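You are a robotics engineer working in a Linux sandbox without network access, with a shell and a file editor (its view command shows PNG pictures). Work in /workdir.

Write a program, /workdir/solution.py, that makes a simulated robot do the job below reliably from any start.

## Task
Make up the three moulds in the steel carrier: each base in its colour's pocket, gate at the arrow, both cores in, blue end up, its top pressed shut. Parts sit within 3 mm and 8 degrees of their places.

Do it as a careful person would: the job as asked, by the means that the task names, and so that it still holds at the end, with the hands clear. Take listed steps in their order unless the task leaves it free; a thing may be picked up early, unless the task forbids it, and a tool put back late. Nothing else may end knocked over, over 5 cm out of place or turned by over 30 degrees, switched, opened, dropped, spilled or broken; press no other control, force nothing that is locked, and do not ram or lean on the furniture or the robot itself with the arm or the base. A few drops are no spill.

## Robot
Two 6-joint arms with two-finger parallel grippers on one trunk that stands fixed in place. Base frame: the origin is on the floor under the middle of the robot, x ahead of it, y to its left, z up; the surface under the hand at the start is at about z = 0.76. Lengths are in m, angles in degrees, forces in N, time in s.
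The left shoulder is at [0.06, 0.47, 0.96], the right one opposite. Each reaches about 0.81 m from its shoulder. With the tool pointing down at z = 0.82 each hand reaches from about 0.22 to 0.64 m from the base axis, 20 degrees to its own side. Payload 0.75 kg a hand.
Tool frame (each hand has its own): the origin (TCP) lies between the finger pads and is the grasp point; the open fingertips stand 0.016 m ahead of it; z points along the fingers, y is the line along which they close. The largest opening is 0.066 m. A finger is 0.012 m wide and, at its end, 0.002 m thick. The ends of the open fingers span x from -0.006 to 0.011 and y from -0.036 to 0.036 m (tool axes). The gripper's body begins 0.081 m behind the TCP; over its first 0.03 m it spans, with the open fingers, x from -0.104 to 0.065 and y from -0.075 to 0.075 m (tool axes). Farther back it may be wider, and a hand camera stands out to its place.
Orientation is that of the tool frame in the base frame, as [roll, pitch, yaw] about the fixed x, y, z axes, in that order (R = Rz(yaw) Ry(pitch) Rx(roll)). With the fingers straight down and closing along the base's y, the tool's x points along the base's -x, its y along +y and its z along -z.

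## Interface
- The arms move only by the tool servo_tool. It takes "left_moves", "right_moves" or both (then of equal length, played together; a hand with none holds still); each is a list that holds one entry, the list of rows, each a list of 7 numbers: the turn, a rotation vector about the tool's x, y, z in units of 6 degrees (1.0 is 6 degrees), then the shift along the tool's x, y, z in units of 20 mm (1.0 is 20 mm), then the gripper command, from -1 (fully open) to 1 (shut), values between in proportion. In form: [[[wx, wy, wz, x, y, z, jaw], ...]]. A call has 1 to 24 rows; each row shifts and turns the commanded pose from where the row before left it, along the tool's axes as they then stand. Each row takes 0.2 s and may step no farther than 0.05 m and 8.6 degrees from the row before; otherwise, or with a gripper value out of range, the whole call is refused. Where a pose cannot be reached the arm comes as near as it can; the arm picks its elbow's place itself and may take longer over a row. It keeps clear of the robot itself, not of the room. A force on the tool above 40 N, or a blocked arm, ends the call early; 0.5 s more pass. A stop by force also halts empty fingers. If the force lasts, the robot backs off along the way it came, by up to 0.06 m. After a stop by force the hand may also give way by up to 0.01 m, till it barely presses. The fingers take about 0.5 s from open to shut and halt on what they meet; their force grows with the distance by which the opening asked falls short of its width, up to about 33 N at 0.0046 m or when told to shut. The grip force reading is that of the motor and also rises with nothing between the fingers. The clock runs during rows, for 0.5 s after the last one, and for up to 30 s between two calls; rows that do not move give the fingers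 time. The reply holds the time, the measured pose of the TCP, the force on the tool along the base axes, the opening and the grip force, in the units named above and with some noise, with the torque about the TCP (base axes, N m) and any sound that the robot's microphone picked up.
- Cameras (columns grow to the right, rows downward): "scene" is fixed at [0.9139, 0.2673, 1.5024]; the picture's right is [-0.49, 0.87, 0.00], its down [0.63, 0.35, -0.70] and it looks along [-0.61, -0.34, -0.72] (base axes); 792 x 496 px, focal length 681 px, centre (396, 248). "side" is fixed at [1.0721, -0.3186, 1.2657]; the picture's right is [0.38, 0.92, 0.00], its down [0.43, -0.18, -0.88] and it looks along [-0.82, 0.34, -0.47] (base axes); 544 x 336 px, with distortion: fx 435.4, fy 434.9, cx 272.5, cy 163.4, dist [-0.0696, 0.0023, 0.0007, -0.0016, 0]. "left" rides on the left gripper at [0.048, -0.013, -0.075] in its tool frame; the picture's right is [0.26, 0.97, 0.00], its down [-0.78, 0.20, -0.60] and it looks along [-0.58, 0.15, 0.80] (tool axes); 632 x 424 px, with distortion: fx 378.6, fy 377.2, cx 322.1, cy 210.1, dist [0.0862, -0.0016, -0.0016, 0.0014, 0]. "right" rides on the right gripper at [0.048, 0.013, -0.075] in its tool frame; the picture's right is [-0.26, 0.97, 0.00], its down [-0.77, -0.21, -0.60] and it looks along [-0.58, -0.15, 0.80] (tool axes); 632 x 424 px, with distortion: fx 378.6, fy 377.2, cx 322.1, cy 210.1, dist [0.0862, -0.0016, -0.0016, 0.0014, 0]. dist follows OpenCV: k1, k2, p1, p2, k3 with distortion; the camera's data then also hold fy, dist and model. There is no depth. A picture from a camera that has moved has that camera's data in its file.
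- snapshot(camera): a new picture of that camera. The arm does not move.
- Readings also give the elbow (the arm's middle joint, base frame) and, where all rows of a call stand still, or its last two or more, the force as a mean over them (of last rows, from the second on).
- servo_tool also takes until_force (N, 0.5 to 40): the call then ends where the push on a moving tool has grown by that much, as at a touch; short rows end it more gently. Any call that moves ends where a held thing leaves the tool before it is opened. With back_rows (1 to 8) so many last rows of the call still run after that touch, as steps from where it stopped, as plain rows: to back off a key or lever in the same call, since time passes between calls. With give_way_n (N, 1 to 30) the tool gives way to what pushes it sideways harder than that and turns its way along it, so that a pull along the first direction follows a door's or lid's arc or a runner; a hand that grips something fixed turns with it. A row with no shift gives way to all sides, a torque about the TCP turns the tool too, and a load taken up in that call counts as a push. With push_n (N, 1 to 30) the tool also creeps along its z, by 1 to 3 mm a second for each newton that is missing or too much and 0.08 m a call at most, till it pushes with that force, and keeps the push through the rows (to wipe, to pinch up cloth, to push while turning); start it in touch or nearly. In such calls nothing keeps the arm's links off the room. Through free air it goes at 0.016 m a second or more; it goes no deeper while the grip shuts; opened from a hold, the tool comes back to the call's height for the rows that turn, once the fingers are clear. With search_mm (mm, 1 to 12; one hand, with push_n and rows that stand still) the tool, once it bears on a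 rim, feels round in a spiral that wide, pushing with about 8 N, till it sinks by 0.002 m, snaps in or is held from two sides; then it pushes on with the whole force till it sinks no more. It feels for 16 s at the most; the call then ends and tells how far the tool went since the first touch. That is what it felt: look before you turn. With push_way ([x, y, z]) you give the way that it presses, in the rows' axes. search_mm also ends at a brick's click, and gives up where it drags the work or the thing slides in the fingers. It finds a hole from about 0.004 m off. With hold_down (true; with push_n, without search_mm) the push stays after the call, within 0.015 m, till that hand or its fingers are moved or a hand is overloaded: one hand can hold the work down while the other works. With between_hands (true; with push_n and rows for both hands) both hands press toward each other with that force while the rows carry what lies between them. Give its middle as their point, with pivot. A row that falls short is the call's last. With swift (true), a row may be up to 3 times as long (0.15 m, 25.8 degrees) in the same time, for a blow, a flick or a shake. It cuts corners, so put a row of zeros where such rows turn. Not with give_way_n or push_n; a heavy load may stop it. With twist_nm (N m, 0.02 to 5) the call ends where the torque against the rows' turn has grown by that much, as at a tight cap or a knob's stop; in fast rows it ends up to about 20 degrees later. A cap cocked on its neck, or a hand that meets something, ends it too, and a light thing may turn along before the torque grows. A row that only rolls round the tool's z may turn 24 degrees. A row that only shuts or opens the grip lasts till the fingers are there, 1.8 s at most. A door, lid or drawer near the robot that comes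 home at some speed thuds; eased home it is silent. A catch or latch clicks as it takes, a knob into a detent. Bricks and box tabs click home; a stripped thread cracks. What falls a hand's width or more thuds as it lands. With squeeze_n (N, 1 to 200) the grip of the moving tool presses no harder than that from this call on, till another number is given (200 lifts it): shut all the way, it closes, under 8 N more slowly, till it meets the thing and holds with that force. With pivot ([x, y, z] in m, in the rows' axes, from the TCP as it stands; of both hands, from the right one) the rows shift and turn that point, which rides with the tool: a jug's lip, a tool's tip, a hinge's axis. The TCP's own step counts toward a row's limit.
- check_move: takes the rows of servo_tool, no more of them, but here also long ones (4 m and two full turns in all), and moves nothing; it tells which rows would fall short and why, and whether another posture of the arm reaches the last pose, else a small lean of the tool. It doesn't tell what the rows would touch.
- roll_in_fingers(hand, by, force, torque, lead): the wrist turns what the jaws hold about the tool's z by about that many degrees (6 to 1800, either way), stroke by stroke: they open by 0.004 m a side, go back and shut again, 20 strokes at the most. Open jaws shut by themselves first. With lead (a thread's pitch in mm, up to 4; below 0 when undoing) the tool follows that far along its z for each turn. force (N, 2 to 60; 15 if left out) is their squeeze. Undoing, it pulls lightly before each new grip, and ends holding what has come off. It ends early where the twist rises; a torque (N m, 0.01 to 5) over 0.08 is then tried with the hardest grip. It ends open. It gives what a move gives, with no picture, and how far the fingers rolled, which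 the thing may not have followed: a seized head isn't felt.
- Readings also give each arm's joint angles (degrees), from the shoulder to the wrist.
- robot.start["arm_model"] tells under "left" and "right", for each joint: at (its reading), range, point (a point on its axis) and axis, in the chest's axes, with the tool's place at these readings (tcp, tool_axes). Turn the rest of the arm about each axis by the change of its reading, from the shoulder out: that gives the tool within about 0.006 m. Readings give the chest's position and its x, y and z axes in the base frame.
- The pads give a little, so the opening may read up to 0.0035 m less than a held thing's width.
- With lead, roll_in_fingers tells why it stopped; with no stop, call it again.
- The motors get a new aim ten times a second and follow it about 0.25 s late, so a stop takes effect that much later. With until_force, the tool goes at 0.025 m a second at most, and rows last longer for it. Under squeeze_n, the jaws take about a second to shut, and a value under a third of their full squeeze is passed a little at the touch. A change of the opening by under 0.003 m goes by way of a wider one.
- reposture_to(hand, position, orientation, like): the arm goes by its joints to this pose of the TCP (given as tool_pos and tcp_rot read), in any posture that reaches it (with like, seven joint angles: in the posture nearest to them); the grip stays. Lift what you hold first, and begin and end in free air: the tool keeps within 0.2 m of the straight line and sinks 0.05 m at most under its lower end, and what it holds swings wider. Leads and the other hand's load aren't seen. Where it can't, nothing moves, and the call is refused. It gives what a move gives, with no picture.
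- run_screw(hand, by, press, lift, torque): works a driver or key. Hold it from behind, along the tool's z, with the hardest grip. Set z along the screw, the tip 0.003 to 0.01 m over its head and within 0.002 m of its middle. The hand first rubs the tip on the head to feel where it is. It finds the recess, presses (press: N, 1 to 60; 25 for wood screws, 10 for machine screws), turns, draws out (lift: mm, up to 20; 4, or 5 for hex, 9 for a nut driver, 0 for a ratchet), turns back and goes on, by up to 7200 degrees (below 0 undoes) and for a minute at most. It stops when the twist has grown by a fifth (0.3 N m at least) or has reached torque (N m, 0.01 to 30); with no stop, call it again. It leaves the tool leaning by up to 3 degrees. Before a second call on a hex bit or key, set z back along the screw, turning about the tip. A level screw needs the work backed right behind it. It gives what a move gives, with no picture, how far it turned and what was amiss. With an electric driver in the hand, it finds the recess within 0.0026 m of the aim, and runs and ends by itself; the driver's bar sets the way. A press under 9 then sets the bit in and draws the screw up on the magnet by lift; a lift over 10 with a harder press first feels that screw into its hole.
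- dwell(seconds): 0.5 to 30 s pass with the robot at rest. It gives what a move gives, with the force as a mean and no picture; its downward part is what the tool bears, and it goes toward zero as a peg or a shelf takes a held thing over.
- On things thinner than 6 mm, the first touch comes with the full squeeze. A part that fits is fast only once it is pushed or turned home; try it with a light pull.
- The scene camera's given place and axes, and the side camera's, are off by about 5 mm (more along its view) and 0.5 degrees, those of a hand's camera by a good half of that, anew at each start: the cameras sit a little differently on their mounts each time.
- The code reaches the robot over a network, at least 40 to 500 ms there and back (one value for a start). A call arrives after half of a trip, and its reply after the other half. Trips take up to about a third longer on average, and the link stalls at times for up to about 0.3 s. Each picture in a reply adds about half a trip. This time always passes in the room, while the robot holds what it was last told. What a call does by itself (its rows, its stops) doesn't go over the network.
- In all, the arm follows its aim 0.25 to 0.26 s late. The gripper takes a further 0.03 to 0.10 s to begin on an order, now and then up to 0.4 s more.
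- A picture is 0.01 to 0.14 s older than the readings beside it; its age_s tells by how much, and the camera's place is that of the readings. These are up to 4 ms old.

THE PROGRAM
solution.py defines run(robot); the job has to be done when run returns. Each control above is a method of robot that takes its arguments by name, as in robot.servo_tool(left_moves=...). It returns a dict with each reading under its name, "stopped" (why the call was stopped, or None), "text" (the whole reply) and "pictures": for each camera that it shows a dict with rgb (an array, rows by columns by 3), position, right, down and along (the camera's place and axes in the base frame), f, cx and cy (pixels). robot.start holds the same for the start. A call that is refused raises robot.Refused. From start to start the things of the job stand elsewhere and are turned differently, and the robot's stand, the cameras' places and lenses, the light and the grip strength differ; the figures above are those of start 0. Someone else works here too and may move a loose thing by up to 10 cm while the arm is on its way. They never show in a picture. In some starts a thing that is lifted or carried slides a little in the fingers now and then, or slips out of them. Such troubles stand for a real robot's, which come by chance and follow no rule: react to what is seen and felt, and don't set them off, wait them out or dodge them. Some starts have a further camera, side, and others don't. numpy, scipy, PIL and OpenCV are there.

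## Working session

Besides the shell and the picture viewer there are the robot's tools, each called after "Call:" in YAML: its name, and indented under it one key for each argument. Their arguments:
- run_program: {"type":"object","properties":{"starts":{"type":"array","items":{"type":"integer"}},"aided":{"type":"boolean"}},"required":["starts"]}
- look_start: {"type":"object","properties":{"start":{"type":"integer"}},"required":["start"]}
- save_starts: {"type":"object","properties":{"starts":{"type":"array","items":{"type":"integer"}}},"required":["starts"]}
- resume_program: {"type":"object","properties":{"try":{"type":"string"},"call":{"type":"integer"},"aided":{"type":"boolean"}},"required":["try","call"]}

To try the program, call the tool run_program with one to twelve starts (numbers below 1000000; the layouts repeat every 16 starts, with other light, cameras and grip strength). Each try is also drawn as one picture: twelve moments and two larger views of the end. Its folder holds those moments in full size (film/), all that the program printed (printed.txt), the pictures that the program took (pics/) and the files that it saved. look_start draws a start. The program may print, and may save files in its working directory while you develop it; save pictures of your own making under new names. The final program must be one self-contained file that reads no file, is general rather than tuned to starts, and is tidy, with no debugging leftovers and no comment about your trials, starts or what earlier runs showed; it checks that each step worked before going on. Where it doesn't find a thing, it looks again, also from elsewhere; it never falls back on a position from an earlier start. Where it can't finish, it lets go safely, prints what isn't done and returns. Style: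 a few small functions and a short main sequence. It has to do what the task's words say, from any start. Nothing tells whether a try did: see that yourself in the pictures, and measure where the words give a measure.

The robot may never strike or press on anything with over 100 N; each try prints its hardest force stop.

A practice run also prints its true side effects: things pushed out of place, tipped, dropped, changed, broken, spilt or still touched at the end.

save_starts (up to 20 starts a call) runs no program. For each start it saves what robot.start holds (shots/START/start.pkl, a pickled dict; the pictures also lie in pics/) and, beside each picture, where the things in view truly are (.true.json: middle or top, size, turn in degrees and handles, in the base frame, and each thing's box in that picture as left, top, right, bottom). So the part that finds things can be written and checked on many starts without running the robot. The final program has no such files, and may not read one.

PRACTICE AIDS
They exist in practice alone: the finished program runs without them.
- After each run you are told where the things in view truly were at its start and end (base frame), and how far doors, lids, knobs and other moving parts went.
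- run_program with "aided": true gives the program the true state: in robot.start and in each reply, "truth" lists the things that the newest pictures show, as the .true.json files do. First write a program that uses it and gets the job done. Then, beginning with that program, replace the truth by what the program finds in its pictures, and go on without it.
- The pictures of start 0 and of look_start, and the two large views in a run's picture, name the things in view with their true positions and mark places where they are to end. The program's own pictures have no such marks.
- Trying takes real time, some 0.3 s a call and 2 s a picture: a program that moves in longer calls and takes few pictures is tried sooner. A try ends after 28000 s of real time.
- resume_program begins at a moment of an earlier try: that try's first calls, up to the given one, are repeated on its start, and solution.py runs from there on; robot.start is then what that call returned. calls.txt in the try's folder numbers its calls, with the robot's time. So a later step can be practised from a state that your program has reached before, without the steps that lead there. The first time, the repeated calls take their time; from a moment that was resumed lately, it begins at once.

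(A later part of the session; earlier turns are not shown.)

```bash
cd /workdir; cat src/3_*.py src/4_*.py
```

```text
# ---------------------------------------------------------------- pictures

PAINTS = {"pink": (305, 350, 0.19), "brown": (6, 29, 0.22), "purple": (250, 292, 0.16),
          "blue": (203, 220, 0.33), "yellow": (30, 50, 0.38)}      # range of hue, least saturation
LAYERS = [*PAINTS, "dark", "red-green", "green-blue", "light"]
DARK, LIGHT = LAYERS.index("dark"), LAYERS.index("light")


def camera_of(picture):
    axes = np.array([picture["right"], picture["down"], picture["along"]]).T
    return pose(Rotation.from_matrix(axes).as_matrix(), picture["position"])


def split_paints(rgb):
    """The picture in LAYERS, with its bright grey parts taken for white."""
    rgb = rgb.astype(np.float32)
    few = rgb[::3, ::3].reshape(-1, 3)
    grey = few.mean(1)
    white = (few.max(1) < 250) & (grey > 0.55 * np.percentile(grey, 90)) & (np.ptp(few, axis=1) < 0.25 * grey)
    r, g, b = cv2.split(cv2.GaussianBlur(rgb, (0, 0), 0.6) / (np.median(few[white] if white.any() else few, 0) + 1))
    u, v, light = r - (g + b) / 2, 0.866 * (g - b), (r + g + b) / 3
    chroma, hue = cv2.cartToPolar(u, v, angleInDegrees=True)
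    saturation = chroma / (np.maximum(np.maximum(r, g), b) + 0.05)
    paints = [np.clip(np.minimum(hue - low, high - hue) / 6 + 0.5, 0, 1) * np.clip((saturation - least) / 0.08 + 0.5, 0, 1)
              for low, high, least in PAINTS.values()]
    return np.array(paints + [-np.log(light + 0.05), u, v, light], np.float32)


class Shot:
    """A hand camera's picture, the pose that it was taken from and what the fingers hide of it."""

    def __init__(self, picture, camera, tool, opening):
        self.picture, self.layers = picture, split_paints(picture["rgb"])
        self.focal = np.array([picture["f"], picture.get("fy", picture["f"])])
        self.centre = np.array([picture["cx"], picture["cy"]])
        self.lens = np.array(picture.get("dist", np.zeros(5)), float)
        self.view, self.eye, self.tool = inv(camera), camera[:3, 3], tool
        hand = []
        for side in (-1, 1):
            wedge = finger(opening, side)
            root = [[x * MM, side * (y * MM + opening / 2), z * MM]
                    for (x, z), y in product(((23, -43), (26, -50), (14, -42), (-20, -55)), (4, 26))]
            hand += [np.r_[wedge[:3], 1.15 * wedge[3:] - 0.15 * wedge[[2, 0, 1]]], root]
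        self.blind = self.cover([apply(tool, points) for points in hand], 5)
        self.blind[:4] = self.blind[-4:] = self.blind[:, :4] = self.blind[:, -4:] = True

    def project(self, points):
        local = apply(self.view, points)
        x, y = (local[..., :2] / np.maximum(local[..., 2:], 0.005)).T
        k1, k2, p1, p2, k3 = self.lens
        r = np.minimum(x * x + y * y, 2)
        gain = 1 + r * (k1 + r * (k2 + r * k3))
        bent = [x * gain + 2 * p1 * x * y + p2 * (r + 2 * x * x), y * gain + p1 * (r + 2 * y * y) + 2 * p2 * x * y]
        return np.array(bent).T * self.focal + self.centre

    def on_level(self, pixels, z):
        """Where the rays through these pixels meet the level z, as x and y."""
        rays = cv2.undistortPoints(((pixels - self.centre) / self.focal)[:, None], np.eye(3), self.lens)[:, 0]
        rays = np.c_[rays, np.ones(len(rays))] @ self.view[:3, :3]
        return self.eye[:2] + rays[:, :2] * (z - self.eye[2]) / np.minimum(rays[:, 2:], -0.05)

    def border(self, points, pitch=4):
        """Evenly spaced points on the outline of a convex shape, and its direction there."""
        local = apply(self.view, points)
        if local[:, 2].min() < 0.01:
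            return np.zeros((2, 0, 3))
        flat = (local[:, :2] / local[:, 2:] * self.focal).astype(np.float32)
        first = cv2.convexHull(flat, returnPoints=False)[:, 0]
        second = np.roll(first, -1)
        lengths = norm(flat[second] - flat[first], axis=1)
        ends = np.cumsum(lengths)
        steps = np.arange(pitch / 2, ends[-1], max(pitch, ends[-1] / 400))
        side = np.searchsorted(ends, steps)
        along = (points[second] - points[first])[side]
        return points[second][side] - along * ((ends[side] - steps) / lengths[side])[:, None], along

    def cover(self, shapes, margin):
        """The pixels that these convex shapes cover."""
        mask = np.zeros(self.layers.shape[1:], np.uint8)
        for points in shapes:
            outline = self.border(points)[0]
            if len(outline) > 2:
                cv2.fillPoly(mask, [np.int32(self.project(outline))], 1)
        return cv2.dilate(mask, np.ones((2 * margin + 1,) * 2, np.uint8)) > 0

    def within(self, mask, pixels):
        column, row = np.clip(pixels + 0.5, 0, np.array(mask.shape[::-1]) - 1).astype(int).T
        return mask[row, column]

    def read(self, layer, pixels):
        """Values of a layer, or of one layer for each row of pixels."""
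        _, rows, columns = self.layers.shape
        u = np.clip(pixels[..., 0], 0, columns - 1)
        v = np.clip(pixels[..., 1], 0, rows - 1) + np.reshape(layer, (-1, 1)) * rows
        return cv2.remap(self.layers.reshape(-1, columns), *np.float32(np.broadcast_arrays(u, v)), cv2.INTER_LINEAR)

    def edges(self, layer, pixels, normals, reach):
        """How far out along each normal the paint ends, and whether it does so within reach."""
        steps = np.arange(-reach - 2, reach + 3)
        values = self.read(layer, pixels[:, None] + normals[:, None] * steps[:, None])
        fall = 0.5 * (values[:, :-4] - values[:, 4:]) + 0.7 * (values[:, 1:-3] - values[:, 3:-1])
        best = np.argmax(np.minimum(fall, 1.3) * (1 - 0.4 * (steps[2:-2] / reach) ** 2) + 0.02 * fall, 1)
        found = fall[np.arange(len(best)), best] > np.where(layer == DARK, 0.35, 0.55)
        offset, use = steps[2:-2][best].astype(float), np.where((layer == DARK)[:, None], [0, 0, 1], [1, 1, 0])
        for _ in range(2):
            across = pixels[:, None] + normals[:, None] * (offset[:, None] + np.linspace(-2.5, 2.5, 11))[..., None]
            tint = np.stack([self.read(k, across) for k in range(DARK + 1, LIGHT + 1)], -1) * use[:, None]
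            tint -= tint[:, -2:].mean(1, keepdims=True)
            inner = tint[:, :2].mean(1, keepdims=True)
            share = (tint * inner).sum(2) / ((inner ** 2).sum(2) + 1e-6)
            offset += np.clip(np.clip(share[:, 1:-1], -0.2, 1.2).sum(1) / 2 - 2.25, -1, 1)
        return offset, found


def in_line(thing, eye, points, margin):
    """Which of the points the thing hides from the eye, and which are seen against it."""
    local = apply(inv(thing.T), np.r_[[eye], points])
    rays = local[0] - local[1:] + 1e-12
    crossings = ((solids(thing.kind) + [[-margin], [margin]])[:, :, None] - local[1:]) / rays
    enter, leave = crossings.min(1).max(2), crossings.max(1).min(2)
    return ((leave > np.maximum(enter, 0)) & (enter < 1)).any(0), (leave > enter).any(0)


def outlines(shot, group, scene):
    """Visible points on the paint borders of a group of things, and the share that is visible."""
    parts = []
    for index, thing in enumerate(group):
        for points, paint in patches(thing.kind, thing.colour):
            points, along = shot.border(apply(thing.T, points))
            parts.append(np.c_[points, along, np.tile([LAYERS.index(paint), index, thing.seen_from], (len(points), 1))])
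    parts = np.concatenate(parts)
    total = len(parts)
    parts = parts[~shot.within(shot.blind, shot.project(parts[:, :3])) & (parts[:, 2] > parts[:, 8])]
    for index, thing in enumerate([*group, *scene]):
        if len(parts) and norm(parts[:, :3] - thing.middle, axis=1).min() < norm(thing.size) / 2 + 0.07:
            own = parts[:, 7] == index
            hidden, against = in_line(thing, shot.eye, parts[:, :3], 0.7 * MM)
            if thing.colour in POCKETS:
                hidden |= against & (parts[:, 6] == LAYERS.index(thing.colour))
            if own.any():
                hidden[own] = in_line(thing, shot.eye, parts[own, :3], -1.2 * MM)[0]
            parts = parts[~hidden]
    return parts[:, :3], parts[:, 3:6], parts[:, 6].astype(int), len(parts) / max(total, 1)


def align(shot, borders, blind, frame, doubt, reaches):
    """The rigid move that lays model borders on the picture's edges.

    borders(move) gives them; doubt is the move's likely size in the given frame. Also returns the
    share of the border that matches and the weight of that evidence.
    """
    step, move, back = np.zeros(6), np.eye(4), inv(frame)
    for reach in reaches:
        points, along, layer = borders(move)
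        if len(points) < 8:
            return np.eye(4), 0.0, np.zeros((6, 6))
        pixels = shot.project(points)
        normals = (shot.project(points + along / 1000) - pixels)[:, ::-1] * [1, -1]
        normals /= norm(normals, axis=1, keepdims=True) + 1e-12
        offset, found = shot.edges(layer, pixels, normals, reach)
        edges, unmoved = pixels + normals * offset[:, None], apply(inv(move), points)
        found &= ~shot.within(blind, edges)
        for _ in range(3):
            points = apply(move, unmoved)
            local = apply(shot.view, points)
            miss = ((edges - shot.project(points)) * normals).sum(1)
            slope = np.c_[normals, -(normals * local[:, :2]).sum(1) / local[:, 2]] * shot.focal[0] / local[:, 2:]
            slope = slope @ shot.view[:3, :3] @ frame[:3, :3]
            slope = np.c_[np.cross(apply(back, points) - step[3:], slope), slope]
            trusted = slope.T * found / (1 + (3 * miss / reach) ** 2)
            step += np.linalg.solve(trusted @ slope + np.diag(doubt ** -2.0), trusted @ miss - step / doubt ** 2)
            move = frame @ exp(step) @ back
    return move, np.mean(found / (1 + (miss / 1.2) ** 4)), trusted @ slope


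def fit(shot, group, scene, doubt, frame=None, reaches=(16, 8, 4, 3)):
    """A copy of the group's first thing where the picture shows the group, moved as one body."""
    def borders(move):
        return outlines(shot, [replace(thing, T=move @ thing.T) for thing in group], scene)[:3]

    lead = group[0]
    frame = shift(*lead.T[:3, 3]) if frame is None else frame
    move, score, weight = align(shot, borders, shot.blind, frame, doubt, reaches)
    return replace(lead, T=move @ lead.T, score=score, weight=weight)


def fit_fingers(shot, opening):
    """The tool's pose as the dark wedges of the fingers show it, and how well they match."""
    def borders(move):
        tool = move @ shot.tool
        points, along = np.concatenate([shot.border(apply(tool, finger(opening, side))) for side in (-1, 1)], 1)
        free = apply(inv(tool), points)[:, 2] > -22 * MM
        return points[free], along[free], np.full(free.sum(), DARK)

    nothing = np.zeros_like(shot.blind)
    move, score, _ = align(shot, borders, nothing, shot.tool, spread(0.3, 0.3, 2.5, 3), (25, 20, 12, 8, 4, 3))
    return move @ shot.tool, score


def marks(shot, thing):
    """How well a thing's upper face shows its marks, from 0 to 1: holes and ring, dot or blue tip."""
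    if thing.kind == "carrier" or apply(inv(thing.T), [shot.eye])[0, 2] < thing.size[2] + 0.02:
        return 0.5
    x, y = np.mgrid[-18:19, -28:29].reshape(2, -1)
    if thing.kind != "base":
        spot = np.hypot(x, y - 17 * (thing.kind == "top")) < 3
        x, y = x[spot], y[spot]
    pixels = shot.project(apply(thing.T, np.c_[x * MM, y * MM, np.full(len(x), thing.size[2])]))
    clear = ~shot.within(shot.blind, pixels)
    if clear.mean() < 0.6:
        return 0.0
    values = shot.read(LAYERS.index({"base": "dark", "top": "yellow"}.get(thing.kind, "blue")), pixels[None])[0]
    if thing.kind != "base":
        return values[clear].mean()
    recess = (abs(x) < 6.5) & (y > -23.5) & (y < 16) & (abs(y + 5.3) > 1.6) | (abs(np.hypot(x, y - 7.5) - 12.2) < 1)
    stack = np.float32([values * clear, recess * clear, clear]).T
    smooth = cv2.GaussianBlur(stack.reshape(37, 57, 3), (0, 0), 3).reshape(-1, 3)[clear]
    detail = stack[clear, :2] - smooth[:, :2] / smooth[:, 2:]       # what is left without the shadows
    return 1.3 * np.nan_to_num(np.corrcoef(detail.T)[0, 1])


def blobs(shot, paint, taken):
    """The pixels of each patch of a paint outside the mask taken."""
    mask = cv2.morphologyEx(np.uint8((shot.layers[LAYERS.index(paint)] > 0.5) & ~taken), cv2.MORPH_OPEN, np.ones((3, 3)))
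    contours = cv2.findContours(mask, cv2.RETR_EXTERNAL, cv2.CHAIN_APPROX_SIMPLE)[0]
    return [contour[:, 0].astype(float) for contour in contours if cv2.contourArea(contour) > 60]


def footprint(shot, blob, z):
    """Middle, heading and area of the rectangle round a blob that is taken to lie at the level z."""
    (x, y), sides, angle = cv2.minAreaRect(np.float32(shot.on_level(blob, z) / MM))
    return x * MM, y * MM, angle * DEG, sides[0] * sides[1]


def guesses(shot, paint, blob, upright, floor):
    """The things, upright or fallen, that a blob of paint could belong to if it rests on that floor."""
    if paint == "blue":
        x, y, yaw, area = footprint(shot, blob, floor + (28 if upright else 8) * MM)
        if not 100 < area < 900:
            return
        for kind, eighth in product(CORES, range(4 if upright else 8)):
            heading = yaw + eighth * 45 * DEG
            if upright:
                yield Thing(kind, paint, resting(kind, x, y, heading, floor=floor))
                yield Thing(kind, paint, resting(kind, x, y, heading, floor=floor + STAND_FLOOR), floor + STAND_TOP + MM)
            else:
                for face in FACES[1], FACES[3]:
                    yield Thing(kind, paint, resting(kind, x, y, heading, face, floor) @ shift(z=-9.5 * MM))
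        return
    x, y, yaw, area = footprint(shot, blob, floor + 12 * MM)
    if 1200 < area < 8000:
        for heading in yaw + np.arange(4) * 90 * DEG:
            for kind, face in product(("base", "top"), FACES[:1] if upright else FACES[1:]):
                yield Thing(kind, paint, resting(kind, x, y, heading, face, floor))
            if upright and floor == TABLE:
                pocket = shift(*footprint(shot, blob, TABLE + 6 * MM)[:2], TABLE) @ turn("z", heading)
                yield Thing("carrier", "steel", pocket @ shift(-POCKETS[paint], 4 * MM))


def near(shot, point):
    """Whether a point is close enough to the camera, and seen steeply enough, to trust the picture."""
    ray = shot.eye - point
    return norm(ray) < min(0.38, 1.6 * ray[2])


def best_of(shot, candidates, scene, doubt):
    """The candidate that fits the picture best, or None if none fits well and is well in view."""
    rough = sorted((fit(shot, [thing], scene, doubt, reaches=(14, 7)) for thing in candidates),
                   key=lambda thing: -thing.score - 0.3 * marks(shot, thing))
    rated = []
    for thing in (fit(shot, [thing], scene, doubt, reaches=(6, 3, 3)) for thing in rough[:8]):
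        marked, visible = marks(shot, thing), outlines(shot, [thing], scene)[3]
        least_score, least_visible = (0.7, 0.45) if thing.upright else (0.78, 0.7)
        if thing.score > least_score and marked >= 0.5 and visible > least_visible:
            rated.append((thing.score + 0.3 * marked + 0.3 * visible, thing))
    return max(rated, key=lambda entry: entry[0], default=(0, None))[1]


def silhouettes(shot, things, margin):
    return shot.cover([apply(thing.T, points) for thing in things for points, _ in patches(thing.kind, thing.colour)]
                      + [thing.corners() for thing in things if thing.kind in CORES], margin)


def discover(shot, known, paints, doubt, stances=(True, False), floors=(TABLE,)):
    """The things that the picture shows besides the known ones, upright (True) or fallen (False)."""
    fixed = {(part.kind, part.colour) for thing in known if thing.holder for part in (thing, thing.holder) if part.kind not in CORES}
    found, rim = [], cv2.dilate(np.uint8(shot.blind), np.ones((5, 5))) > 0
    for upright, paint in product(stances, paints):
        for blob in blobs(shot, paint, silhouettes(shot, known + found, 3) | shot.blind):
            x, y = shot.on_level(blob, TABLE).mean(0)
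            whole = not shot.within(rim, blob).any() or (upright and paint != "blue")
            if whole and near(shot, [x, y, TABLE]) and shot.within(silhouettes(shot, found, 3), blob).mean() < 0.5:
                options = [thing for floor in floors for thing in guesses(shot, paint, blob, upright, floor)
                           if (thing.kind, thing.colour) not in fixed]
                thing = best_of(shot, options, known + found, doubt)
                found += [thing] if thing else []
    return found

# ---------------------------------------------------------------- the arms

DOWN = turn("y", np.pi)                                 # fingers down, camera looking ahead
FLANGE = turn("y", -np.pi / 2) @ DOWN
ROW_UNITS = np.array([6 * DEG] * 3 + [20 * MM] * 3)
JOINT_LOW = np.array([-120, -100, 16, -75, 18, -168]) * DEG
JOINT_HIGH = np.array([120, -10.5, 150, 75, 121, 168]) * DEG
# Likely size of an arm's errors: joint offsets, bending under load, camera mount, shoulder's place.
ERROR_SIZES = np.r_[np.array([1.5, 1.5, 1.5, 3, 3, 3, 0.7, 1.2, 0.7]) * DEG, spread(0.4, 0.4, 2.5, 3), [2 * MM] * 3]
WIDE_OPEN = 66 * MM
PAD = shift(3 * MM, 0, 13 * MM)                         # where the fingertips grip, in the tool frame
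TIP = shift(3 * MM, 0, 16.5 * MM)
BODY = np.array([[x, y, z] for x0, x1, half, z in ((-104, -35, 28, -81), (-35, 35, 75, -81), (35, 65, 36, -70))
                 for x in np.linspace(x0, x1, 4) for y in np.linspace(-half, half, 7)]) * MM
OVERHANG = (0.45, 0.33)                                 # beyond this corner hangs the wax injector's control box


def intrusion(tools):
    """How far the gripper's body reaches in toward the control box at these tool poses."""
    return np.maximum((apply(tools, BODY)[..., :2] - OVERHANG).min(-1).max(-1), 0)


class Arm:
    """One arm. Its joints are heading, shoulder, elbow, forearm roll, wrist pitch and wrist roll."""

    def __init__(self, robot, side):
        model = robot.start["arm_model"][side]
        joints = np.array(model["point"])
        self.robot, self.side, self.sign = robot, side, 1 if side == "left" else -1
        self.shoulder = joints[1] + robot.start["chest position"]
        self.links = norm([joints[3] - joints[1], joints[5] - joints[3], model["tcp"] - joints[5]], axis=1)
        self.take(robot.start)
        self.given_mount = self.mount = inv(self.forward(self.q)) @ camera_of(robot.start["pictures"][side])
        self.errors, self.mount_score = np.zeros(len(ERROR_SIZES)), 0.6
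        self.aim, self.aim_known, self.jaw = self.q, False, WIDE_OPEN
        self.extra_lead = np.zeros((2, 6))
        self.held, self.in_hand = None, None
        self.rest = shift(0.28, 0.33 * self.sign, TABLE + 0.22) @ DOWN

    def take(self, reply):
        turned = Rotation.from_euler("xyz", reply[f"{self.side}_tcp_rot"], degrees=True).as_matrix()
        self.q = self.inverse(pose(turned, reply[f"{self.side}_tool_pos"]))
        self.opening = reply[f"{self.side}_gripper_width"]
        self.force, self.reply = reply[f"{self.side}_wrist_force"], reply

    def forward(self, q):
        q, (upper, fore, hand) = np.moveaxis(q, -1, 0), self.links
        return (shift(*self.shoulder) @ turn("z", q[0]) @ turn("y", q[1]) @ shift(upper) @ turn("y", q[2]) @ shift(fore)
                @ turn("x", q[3]) @ turn("y", q[4]) @ turn("x", q[5]) @ shift(hand) @ FLANGE)

    def inverse(self, T):
        upper, fore, hand = self.links
        x, y, z = np.moveaxis(T[..., :3, 3] - hand * T[..., :3, 2] - self.shoulder, -1, 0)
        elbow = np.arccos(np.clip((x * x + y * y + z * z - upper ** 2 - fore ** 2) / (2 * upper * fore), -1, 0.985))
        heading = np.arctan2(y, x)
        pitch = -np.arctan2(z, np.hypot(x, y)) - np.arctan2(fore * np.sin(elbow), upper + fore * np.cos(elbow))
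        W = turn("y", -pitch - elbow) @ turn("z", -heading) @ T @ FLANGE.T
        return np.stack([heading, pitch, elbow, np.arctan2(W[..., 1, 0], -W[..., 2, 0]),
                         np.arccos(np.clip(W[..., 0, 0], -1, 1)), np.arctan2(W[..., 0, 1], W[..., 0, 2])], -1)

    @staticmethod
    def misreading(q, errors):
        """By how much the joints truly stand beyond their readings q."""
        upper, fore, hand = np.cos([q[..., 1], q[..., 1] + q[..., 2], q[..., 1] + q[..., 2] + q[..., 4]])
        bending = np.stack([upper + fore - 1.6, fore - 0.8, hand], -1) * errors[6:9]
        return errors[:6] + bending @ np.eye(6)[[1, 2, 4]]

    def camera(self, q, errors=None):
        errors = self.errors if errors is None else errors
        return shift(*errors[15:]) @ self.forward(q + self.misreading(q, errors)) @ exp(errors[9:15]) @ self.given_mount

    @property
    def tool(self):
        """The true pose of the tool."""
        return self.camera(self.q) @ inv(self.mount)

    def joints(self, T):
        """The readings at which the tool truly has the pose T."""
        true = self.inverse(shift(*-self.errors[15:]) @ T @ self.mount @ inv(exp(self.errors[9:15]) @ self.given_mount))
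        return true - self.misreading(true - self.misreading(true, self.errors), self.errors)

    def room(self, T):
        """How far the joints are from their limits at the pose T; below zero it is out of reach."""
        q = self.joints(T)
        return np.minimum(q - JOINT_LOW, JOINT_HIGH - q).min(-1)

    def lead(self, q, way):
        """How far the command has to lie beyond q against weight and friction, for joints going that way."""
        lever = self.links[0] * np.cos(q[1]) + self.links[1] * np.cos(q[1] + q[2])
        sag = np.array([0, 2.9 * lever, 0.27, 0, 0.05, 0]) * DEG
        friction = np.array([0.17, 0.3 + 1.5 * lever, 0.3, 0.15, 0.28, 0.15]) * DEG
        return way * friction - sag + np.where(way > 0, *self.extra_lead) * abs(way)

    def send(self, aims):
        """Plays commanded joint angles as rows; tells whether they ran to their end."""
        path = [self.aim]
        for aim in aims:
            distance, angle = apart(self.forward(path[-1]), self.forward(aim))
            path += list(np.linspace(path[-1], aim, 2 + int(max(distance / 0.045, angle / (7.8 * DEG))))[1:])
        poses = self.forward(np.array(path))
        rows = np.c_[log(inv(poses[:-1]) @ poses[1:]) / ROW_UNITS, np.full(len(path) - 1, 1 - 2 * self.jaw / WIDE_OPEN)]
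        for first in range(0, len(rows), 24):
            try:
                self.take(self.robot.servo_tool(**{f"{self.side}_moves": [rows[first:first + 24].tolist()]}))
            except self.robot.Refused:
                self.aim = path[first]
                return False
            if self.reply["stopped"]:
                self.aim, self.aim_known = self.q + self.lead(self.q, 0), False
                return False
        self.aim = path[-1]
        return True

    def go(self, T, pace=20 * MM, free=True):
        """Moves the tool to T, easing out. In free air it learns the joints' friction as it goes."""
        start, goal = self.q, self.joints(T)
        way = np.sign(goal - start) * (abs(goal - start) > 0.05 * DEG)
        count = 2 + int(max(apart(self.tool, T)[0] / pace, abs(goal - start).max() / (6 * DEG)))
        path = start + np.outer(np.sin(np.linspace(0, np.pi / 2, count + 1)[1:]), goal - start)
        if not self.send([np.where(way, q + self.lead(q, way), self.aim) for q in path]):
            return False
        if free:
            self.extra_lead = np.clip(self.extra_lead + 0.4 * (goal - self.q) * [way > 0, way < 0], -DEG, DEG)
        return True

    def settle(self, T, within=0.7 * MM, tries=5):
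        """Goes to T and corrects until the tool reads that it is there."""
        for _ in range(tries):
            now = self.tool
            miss = now[:3, 3] - T[:3, 3]
            if norm(miss * [1, 1, 0.3]) < within and apart(now, T)[1] < 0.8 * DEG:
                break
            if not self.go(T):
                return False
        return True

    def lower(self, T, free=False):
        """Sinks to T in short steps, each a gentle push at most; returns how far above T it stays."""
        extra = 0
        while (above := self.tool[2, 3] - T[2, 3]) > 2 * MM and extra < 5 * MM:
            self.go(shift(z=max(above - 6 * MM, 0) - extra) @ T, 5 * MM, free)
            stalled = self.tool[2, 3] - T[2, 3] > above - 1.5 * MM
            extra = stalled * (extra + (5 if self.force[2] > 5 else 2.5) * MM)
        return above

    def swing(self, T):
        """Goes to T through free air by the joints, which also makes the command known anew."""
        goal = self.joints(T)
        goal += self.lead(goal, 0)
        aim = self.forward(goal)
        try:
            self.take(self.robot.reposture_to(hand=self.side, position=aim[:3, 3].tolist(),
                                              orientation=Rotation.from_matrix(aim[:3, :3]).as_euler("xyz", True).tolist()))
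        except self.robot.Refused:
            return self.go(T)
        self.aim, self.aim_known = goal, not self.reply["stopped"]
        return self.aim_known

    def open_to(self, opening):
        self.jaw = min(opening, WIDE_OPEN)
        return self.send([self.aim])

    def picture(self):
        """A new picture from the hand's camera; the joint readings are renewed from its place."""
        picture = self.robot.snapshot(camera=self.side)["pictures"][self.side]
        self.q = self.inverse(camera_of(picture) @ inv(self.given_mount))
        return picture

    def shot(self, picture, opening):
        camera = self.camera(self.inverse(camera_of(picture) @ inv(self.given_mount)))
        return Shot(picture, camera, camera @ inv(self.mount), opening)

    def viewpoint(self, x, y, height, heading, lean=0):
        """A tool pose that shows the table at x, y; heading and lean are in degrees."""
        facing = turn("z", heading * DEG) @ turn("y", lean * DEG) @ DOWN
        return shift(x, y, TABLE) @ facing @ shift(0.3 * height - 0.015, z=-height)

    def rise(self, z):
        """Lifts the tool straight up to the height z."""
        tool = self.tool
        return tool[2, 3] > z - 8 * MM or self.go(shift(z=z - tool[2, 3]) @ tool)

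    def park(self):
        if apart(self.tool, self.rest)[0] > 0.05:
            self.rise(TABLE + 0.1)
            self.go(self.rest, 30 * MM)
```

```bash
cd /workdir; cat src/5_*.py src/6_*.py
```

```text
# ---------------------------------------------------------------- what is known of the table

# The left hand's views of the table (x, y, height, heading, lean); the right hand's mirror them.
WIDE_VIEWS = [(0.31, 0.28, 0.22, -20, 12), (0.33, 0.09, 0.23, 0, 15), (0.45, 0.11, 0.21, -10, 5),
              (0.42, 0.23, 0.21, -80, 10), (0.36, 0.14, 0.21, -170, 10)]
# Views of single things for calibration: height, heading, lean.
CLOSE_VIEWS = [(0.12, -120, 0), (0.11, -50, 0), (0.13, -5, -20), (0.14, 70, -10), (0.12, 20, 15)]
CELL, GRID_START, GRID_SHAPE = 2 * MM, np.array([0.05, -0.6]), (375, 600)
GRID = np.moveaxis(np.indices(GRID_SHAPE), 0, -1) * CELL + GRID_START
# How far a thing may be from where it is expected: a known one, a seated one, a new one, a dropped one.
# The carrier and what sits in it are held so tightly that a glimpse of one corner cannot shift them.
KNOWN = dict.fromkeys(SIZE, spread(0.4, 3, 3, 1.5)) | {"carrier": spread(0.07, 0.12, 0.22, 0.15)}
SNUG = dict.fromkeys(SIZE, spread(0.07, 0.2, 0.15, 0.1)) | {"top": spread(0.2, 0.3, 0.2, 0.35)}
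FLAT, ASKEW = spread(0.5, 20, 10, 1.5), spread(12, 20, 10, 5)
FLOORS = TABLE + np.array([0, 10, 20, 32, 48]) * MM       # what a dropped thing may come to rest on


def sighting(arm, shot, thing):
    """What one picture tells about an arm's errors: joints, thing, its pose from the camera, weight."""
    axes = np.kron(np.eye(2), thing.T[:3, :3])
    doubt = inv(axes.T @ thing.weight @ axes + np.eye(6)) + np.diag(spread(0.4, 0.15, 0.3, 0.4) ** 2)
    return arm, arm.q, (thing.kind, thing.colour), shot.view @ thing.T, np.linalg.cholesky(inv(doubt)).T


def calibrate(arms, sightings):
    """Finds the arms' errors with which all sighted things lie still and flat on the table."""
    owners, q, names, seen, weights = zip(*sightings)
    q, seen, weights, count = np.array(q), np.array(seen), np.array(weights), len(arms) * len(ERROR_SIZES)
    which = np.unique([" ".join(name) for name in names], return_inverse=True)[1]

    def poses(scaled):
        cameras = [arm.camera(q, errors * ERROR_SIZES) for arm, errors in zip(arms, scaled.reshape(len(arms), -1))]
        return np.array([cameras[arms.index(arm)][k] for k, arm in enumerate(owners)]) @ seen

    def misses(guess):
        x, y, yaw = guess[count:].reshape(-1, 3)[which].T
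        steps = log(inv(poses(guess[:count])) @ shift(x, y, TABLE) @ turn("z", yaw))
        return np.r_[(weights @ steps[..., None]).ravel(), guess[:count]]

    scaled = np.concatenate([arm.errors / ERROR_SIZES for arm in arms])
    now = poses(scaled)
    places = np.c_[now[:, :2, 3], now[:, :2, 0]]
    places = [np.median(places[which == k], 0) for k in range(which.max() + 1)]
    guess = np.r_[scaled, np.ravel([(x, y, np.arctan2(sin, cos)) for x, y, cos, sin in places])]
    for loss in "soft_l1", "cauchy":
        guess = least_squares(misses, guess, loss=loss, f_scale=2.5, x_scale="jac", max_nfev=25).x
    for arm, errors in zip(arms, guess[:count].reshape(len(arms), -1)):
        arm.errors = errors * ERROR_SIZES
    return misses(guess)


def survey(arms):
    """Shows both hands the table, finds their fingers and errors, and returns the pictures."""
    sightings, pictures = [], []

    def view(arm, T):
        arm.go(T, 30 * MM)
        pictures.append((arm, arm.picture()))
        shot = arm.shot(pictures[-1][1], arm.opening)
        fingers = fit_fingers(shot, arm.opening)
        if fingers[1] > arm.mount_score:
            arm.mount, arm.mount_score = inv(shot.view @ fingers[0]), fingers[1]
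        things = discover(shot, [], POCKETS, spread(4, 20, 20, 20), stances=[True])
        sightings.extend(sighting(arm, shot, thing) for thing in things)
        return {(thing.kind, thing.colour): thing.middle for thing in things}

    for arm in arms:
        arm.swing(arm.rest)
    for arm in arms:
        places = {}
        for x, y, height, heading, lean in WIDE_VIEWS:
            places |= view(arm, arm.viewpoint(x, y * arm.sign, height, heading * arm.sign, lean))
        for index, (height, heading, lean) in enumerate(CLOSE_VIEWS):
            views = [arm.viewpoint(x, y, height, heading * arm.sign, lean) for x, y, _ in places.values()]
            views = sorted((T for T in views if arm.room(T) > 0 and not intrusion(T)),
                           key=lambda T: norm(T[:3, 3] - arm.shoulder))
            if views:
                view(arm, views[-1 if index < 4 else len(views) // 2])
        arm.park()
    if sightings:
        calibrate(arms, sightings)
    return pictures


def cells(points):
    """The row and column in the table's grid below each point."""
    index = np.clip(np.rint((points[..., :2] - GRID_START) / CELL), 0, np.array(GRID_SHAPE) - 1).astype(int)
    return index[..., 0], index[..., 1]


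def grid_outline(points):
    return cv2.convexHull(np.int32(cells(points)[::-1]).T.copy())


class Bench:
    """The things on the table as last seen, and where the table is bare."""

    def __init__(self, arms):
        self.arms, self.things = arms, []
        self.bare = np.zeros(GRID_SHAPE, bool)
        self.table = np.zeros(GRID_SHAPE, np.uint8)     # where things have stood, and all between
        self.hints = []                                 # paint and place of what may be a lost thing
        self.visited, self.failed = [], []              # places searched, tool poses that did not work

    def find(self, kind, colour=None, holder=None):
        return [thing for thing in self.things
                if thing.kind == kind and colour in (None, thing.colour) and holder in (None, thing.holder)]

    def others(self, *things):
        return [thing for thing in self.things if thing not in things]

    def group(self, thing):
        """A thing with all that is seated in it."""
        return [thing] + [part for rider in self.things if rider.holder is thing for part in self.group(rider)]

    def put(self, thing, T):
        move = T @ inv(thing.T)
        for part in self.group(thing):
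            part.T = move @ part.T

    def forget(self, thing):
        self.things = self.others(*self.group(thing))
        self.hints.append((thing.colour, *thing.middle[:2]))

    def missing(self):
        """The paints of the things that are not on the map."""
        paints = [colour for colour in POCKETS if not (self.find("carrier") and self.find("base", colour) and self.find("top", colour))]
        return paints + ["blue"] * any(len(self.find(kind)) < 3 for kind in CORES)

    def look(self, arm, in_seat=False):
        shot = arm.shot(arm.picture(), arm.opening)
        if arm.held:
            self.follow_held(arm, shot, in_seat)
        self.update(shot, arm.held)
        return shot

    def follow_held(self, arm, shot, in_seat):
        """Measures how the held thing sits in the fingers. In its seat too little of it shows to tell much."""
        thing, pads, scene = arm.held, shot.tool @ PAD, self.others(arm.held)
        thing.T = shot.tool @ arm.in_hand
        doubt = np.array([DEG] * 3 + [MM] * 3) * (0.3 if in_seat else 1.5)
        seen = fit(shot, [thing], scene, doubt, pads, (12, 6, 3, 3))
        if seen.score < 0.7 and not in_seat:
            doubt = np.array([2 * DEG, 8 * DEG, 2 * DEG, 4 * MM, 1.5 * MM, 4 * MM])
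            slides = [shift(z=-drop * MM) @ pads @ turn("y", pitch * DEG) @ inv(pads)
                      for pitch, drop in product((-15, 0, 15), (0, 5, 10))]
            slid = [fit(shot, [replace(thing, T=slide @ thing.T)], scene, doubt, pads, (24, 12, 6, 3, 3)) for slide in slides]
            least = 0.6 * outlines(shot, [thing], scene)[3]
            slid = [option for option in slid if option.score > seen.score + 0.15 and outlines(shot, [option], scene)[3] > least]
            seen = max(slid, key=lambda option: option.score, default=seen)
        thing.T, thing.score, arm.in_hand = seen.T, seen.score, inv(shot.tool) @ seen.T

    def update(self, shot, held=None):
        """Corrects the map by a picture: follows the known things, drops those gone, adds new ones."""
        seen = [None]
        for thing in [thing for kind in SIZE for thing in self.find(kind) if thing is not held]:
            if self.follow(shot, thing, may_be_gone=thing.holder in seen):
                seen.append(thing)
        for kind, colour, holder in self.free_seats():
            if len(self.find(kind, colour)) < (3 if kind in CORES else 1) and (new := self.seated(shot, kind, colour, holder)):
                self.add(new)
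        for new in discover(shot, self.things, self.missing(), FLAT):
            self.add(new)
        self.note_hints(shot)
        self.mark_bare(shot)

    def add(self, new):
        """Puts a thing on the map. If there is only one like it, it has left its old place."""
        same = self.find(new.kind, new.colour) if new.kind not in CORES else []
        if not any(arm.held in same for arm in self.arms):
            new.holder = next((holder for holder in self.holders_for(new) if sits_in(new, holder)), None)
            self.things = self.others(*same) + [new]

    def follow(self, shot, thing, may_be_gone):
        """Moves a thing to where the picture shows it, or forgets it if it is plainly gone; tells if it shows."""
        move, single = settled(thing) @ inv(thing.T), len(self.group(thing)) == 1
        group, scene = [replace(part, T=move @ part.T) for part in self.group(thing)], self.others(*self.group(thing))
        points, _, _, visible = outlines(shot, group, scene)
        if len(points) < 25 or not near(shot, points.mean(0)) or (visible < 0.3 and single and thing.kind != "carrier"):
            return False
        if thing.holder:
            seen = fit(shot, group, scene, SNUG[thing.kind], reaches=(6, 3))
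        else:
            seen = fit(shot, group, scene, KNOWN[thing.kind])
        thing.score = seen.score
        if seen.score > 0.55:
            self.put(thing, seen.T)
        elif single and may_be_gone and seen.score < 0.3 and visible > (0.4 if thing.holder or thing.kind == "carrier" else 0.6):
            self.forget(thing)
        return seen.score > 0.55

    def free_seats(self):
        """The seats that are ready for a thing, as its kind and colour and the holder."""
        seats = [("base", colour, carrier) for carrier in self.find("carrier") for colour in POCKETS
                 if not self.find("base", colour, carrier)]
        for base in (base for base in self.find("base") if base.holder and not self.find("top", holder=base)):
            seats += [(kind, "blue", base) for kind in CORES if not self.find(kind, holder=base)] or [("top", base.colour, base)]
        return seats

    def holders_for(self, thing):
        return [holder for kind, colour, holder in self.free_seats() if (kind, colour) == (thing.kind, thing.colour)]

    def seated(self, shot, kind, colour, holder):
        """The thing in this seat, if the picture shows it there."""
        thing = Thing(kind, colour, seat_of(kind, holder, colour))
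        seen = fit(shot, [thing], self.things, 4 * SNUG[kind], reaches=(5, 3, 3))
        shown = outlines(shot, [seen], self.things)[3] > 0.3 and near(shot, seen.middle) and marks(shot, seen) >= 0.5
        return seen if shown and seen.score > 0.7 and sits_in(seen, holder) else None

    def note_hints(self, shot):
        """Notes the patches of paint that no known thing explains."""
        taken = silhouettes(shot, self.things, 6) | shot.blind
        for paint in *POCKETS, "blue":
            for blob in blobs(shot, paint, taken):
                x, y, _, area = footprint(shot, blob, TABLE + 20 * MM)
                if (60 < area < 1200 if paint == "blue" else 600 < area < 8000) and norm(shot.eye - [x, y, TABLE]) < 0.5:
                    self.hints.append((paint, x, y))

    def identify(self, shot, thing):
        """Decides anew from a close picture what a loose thing is and how it lies; None if it is gone."""
        matches = thing in self.things and thing.score > 0.55
        for new in discover(shot, self.others(thing), [thing.colour], FLAT, [True] if matches and thing.upright else [True, False]):
            if new.kind != "carrier" and norm(new.middle - thing.middle) < 15 * MM:
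                new.T = min(twins(new.kind, new.T), key=lambda T: apart(T, thing.T)[1])
                self.things = self.others(thing)
                self.add(new)
                return new
        return thing if matches else None

    def mark_bare(self, shot):
        """Notes where the picture shows plain, bright table and where it shows something else."""
        light = cv2.GaussianBlur(shot.layers[LIGHT], (0, 0), 1.2)
        contrast = cv2.morphologyEx(light, cv2.MORPH_GRADIENT, np.ones((5, 5))) / (light + 0.1)
        plain = (contrast < 0.12) & (light > 0.35) & (np.hypot(*shot.layers[DARK + 1:LIGHT]) < 0.12 * light)
        points = np.c_[GRID.reshape(-1, 2), np.full(self.bare.size, TABLE)]
        close = np.flatnonzero(norm(points - shot.eye, axis=1) < min(0.38, 1.6 * (shot.eye[2] - TABLE)))
        pixels = shot.project(points[close])
        covered = shot.blind | shot.cover([thing.corners() for thing in self.things], 8)
        shown = ~shot.within(covered, pixels) & (apply(shot.view, points[close])[:, 2] > 0.02)
        self.bare.flat[close[shown]] = shot.within(plain, pixels[shown])
        if self.things:
            cv2.fillConvexPoly(self.table, grid_outline(np.concatenate([thing.corners() for thing in self.things])), 1)

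    def heights(self, without, margin):
        """A map of how high the things stand above the table, each widened by the margin."""
        heights = np.zeros(GRID_SHAPE, np.float32)
        for thing in sorted(self.others(without), key=lambda thing: thing.corners()[:, 2].max()):
            cv2.fillConvexPoly(heights, grid_outline(thing.corners()), float(thing.corners()[:, 2].max() - TABLE))
        return cv2.dilate(heights, cv2.getStructuringElement(cv2.MORPH_ELLIPSE, (2 * round(margin / CELL) + 1,) * 2))

    def travel_height(self):
        """The height at which the fingers, or what they hold, clear all that stands on the table."""
        held = [arm.held for arm in self.arms]
        return max([TABLE + 32 * MM] + [thing.corners()[:, 2].max() for thing in self.others(*held)]) + 22 * MM
# ---------------------------------------------------------------- planning

GRIP_HEIGHT = {"base": 15 * MM, "top": 10 * MM, "broad": 25.5 * MM, "narrow": 25.5 * MM}
PLAY = 10 * MM                                          # how much wider than a thing the fingers open


@dataclass
class Move:
    """One pick and place. Its goal is the seat, in the holder's frame, or with no holder a bare spot."""
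    cost: float
    thing: Thing
    arm: Arm
    grip: np.ndarray
    width: float
    goal: np.ndarray
    holder: Thing


@cache
def grips(kind):
    """The ways to grip a thing: tool poses in its frame, widths between the fingers and costs.

    The last column tells where the camera looks along a core, and so cannot see how it leans.
    """
    across = {0: shift(z=GRIP_HEIGHT[kind]) @ turn("z", 90 * DEG), 1: shift(z=GRIP_HEIGHT[kind]),
              2: shift(z=SIZE[kind][2] / 2 * MM) @ turn("x", 90 * DEG)}
    axes = [axis for axis in across if SIZE[kind][axis] * MM + PLAY < WIDE_OPEN]
    found = [(across[axis] @ DOWN @ turn("z", flip * DEG) @ turn("y", pitch * DEG) @ shift(z=-shallow * MM) @ inv(PAD),
              SIZE[kind][axis] * MM, 0.1 * shallow + 0.05 * axis, kind in CORES and pitch > 5)
             for axis, pitch, flip, shallow in product(axes, range(-180, 180, 5), (0, 180), (0, 2.5))]
    return [np.array(column) for column in zip(*found)]


@cache
def finger_points(opening):
    """Points on the outside of both fingers, in the tool frame."""
    levels = [(16.5 - up, np.interp(up, (0, 56), (-2, -22)), np.interp(up, (0, 56), (8, 19)), 1.7 + 0.44 * up)
              for up in (0, 5, 11, 18, 28, 40, 56)]
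    return np.array([[x, side * (opening / 2 / MM + y), z] for z, x0, x1, thick in levels
                     for x in np.linspace(x0, x1, 3) for y in (0, thick) for side in (-1, 1)]) * MM


def grip_costs(bench, kind, T, maps):
    """What each arm's each grip costs on a thing at the pose T; infinite where it cannot be done."""
    poses, widths, extra, blind = grips(kind)
    tools, costs = T @ poses, np.full((len(bench.arms), len(poses)), np.inf)
    tilt = np.arccos(np.clip(-tools[:, 2, 2], -1, 1))
    usable = (tilt < 52 * DEG) & (abs(tools[:, 2, 1]) < 0.5)
    for width in np.unique(widths[usable]):
        which = np.flatnonzero(usable & (widths == width))
        fingers = apply(tools[which], finger_points(width + PLAY))
        body = apply(tools[which], BODY)
        hit, tight, risky = [[(points[..., 2] < TABLE + heights[cells(points)] + gap).any(1) for points, gap in
                              ((fingers, 0.5 * MM), (body, 8 * MM))] for heights in maps]
        cost = extra[which] + 0.2 * blind[which] + 0.5 * (tilt[which] / (30 * DEG)) ** 2
        cost += 0.4 * np.any(tight, 0) + 0.3 * risky[0] + 1.0 * risky[1] + 100 * intrusion(tools[which]) ** 2
        for failed in bench.failed:
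            cost += 0.6 * ((norm(tools[which, :3, 3] - failed[:3, 3], axis=1) < 15 * MM) & (tools[which, :3, 0] @ failed[:3, 0] > 0.9))
        for index, arm in enumerate(bench.arms):
            room = np.minimum(arm.room(tools[which]), arm.room(shift(z=0.06) @ tools[which]))
            costs[index, which] = np.where(np.any(hit, 0) | (room < 0), np.inf, cost + 0.4 * np.exp(-room / (6 * DEG)))
    return costs.ravel()


def bare_spots(bench, thing, heights):
    """Places with room to put a thing down, the best for handing it from arm to arm first."""
    def room(mask):
        return cv2.distanceTransform(np.uint8(mask), cv2.DIST_L2, 5) * CELL

    regions = cv2.connectedComponents(np.uint8(room(bench.bare | (bench.heights(None, 20 * MM) > 0)) > 10 * MM))[1]
    table = (regions == regions[cells(thing.middle)]) & (room(bench.table) > thing.size[1] / 2)
    spare = table * room(bench.bare & (heights == 0)) - max(norm(thing.size[:2]) / 2, 22 * MM)
    stretch = np.max([norm(GRID - arm.shoulder[:2], axis=2) for arm in bench.arms], 0)
    worth = np.where(spare > 0, 2 * np.minimum(spare, 12 * MM) - np.maximum(stretch, 0.56), -np.inf)
    spots = []
    while len(spots) < 12 and worth.max() > -0.8:
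        best = np.unravel_index(worth.argmax(), GRID_SHAPE)
        spots.append((*GRID[best], 0.3 * np.exp(-spare[best] / (6 * MM))))
        worth[norm(GRID - GRID[best], axis=2) < (12 + 4 * len(spots)) * MM] = -np.inf
    return spots


def plan(bench, thing, holders):
    """The first move of the cheapest way to seat a thing in one of the holders, or None."""
    heights = bench.heights(thing, 2 * MM)
    maps = heights, bench.heights(thing, 6 * MM), np.where(bench.bare, 0, 25 * MM)
    places = [(T, holder, 0.0) for holder in holders for T in twins(thing.kind, seat_of(thing.kind, holder, thing.colour))]
    seats, start = len(places), grip_costs(bench, thing.kind, levelled(thing), maps)
    unseen = np.tile(4.0 * grips(thing.kind)[3], len(bench.arms))
    costs = [1.5 * grip_costs(bench, thing.kind, T, maps) + unseen for T, _, _ in places]
    if np.min(start + costs) > 1.5:
        faces = FACES[:1] if thing.upright else FACES[:5]
        places += [(resting(thing.kind, x, y, yaw * DEG, face), None, crowded) for (x, y, crowded), yaw, face
                   in product(bare_spots(bench, thing, heights), range(0, 360, 30), faces)]
        costs += [crowded + grip_costs(bench, thing.kind, T, maps) for T, _, crowded in places[seats:]]
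    costs = np.array(costs)
    remaining = np.r_[np.zeros(seats), np.full(len(places) - seats, np.inf)]
    for _ in range(3):
        remaining[seats:] = 1 + (costs[seats:] + (costs + remaining[:, None]).min(0)).min(1)
    totals = 1 + start + costs + remaining[:, None]
    place, choice = np.unravel_index(totals.argmin(), totals.shape)
    arm, grip = divmod(choice, len(grips(thing.kind)[0]))
    (poses, widths, _, _), (goal, holder, _) = grips(thing.kind), places[place]
    if np.isfinite(totals.min()):
        return Move(totals.min(), thing, bench.arms[arm], poses[grip], widths[grip], inv(holder.T) @ goal if holder else goal, holder)
```

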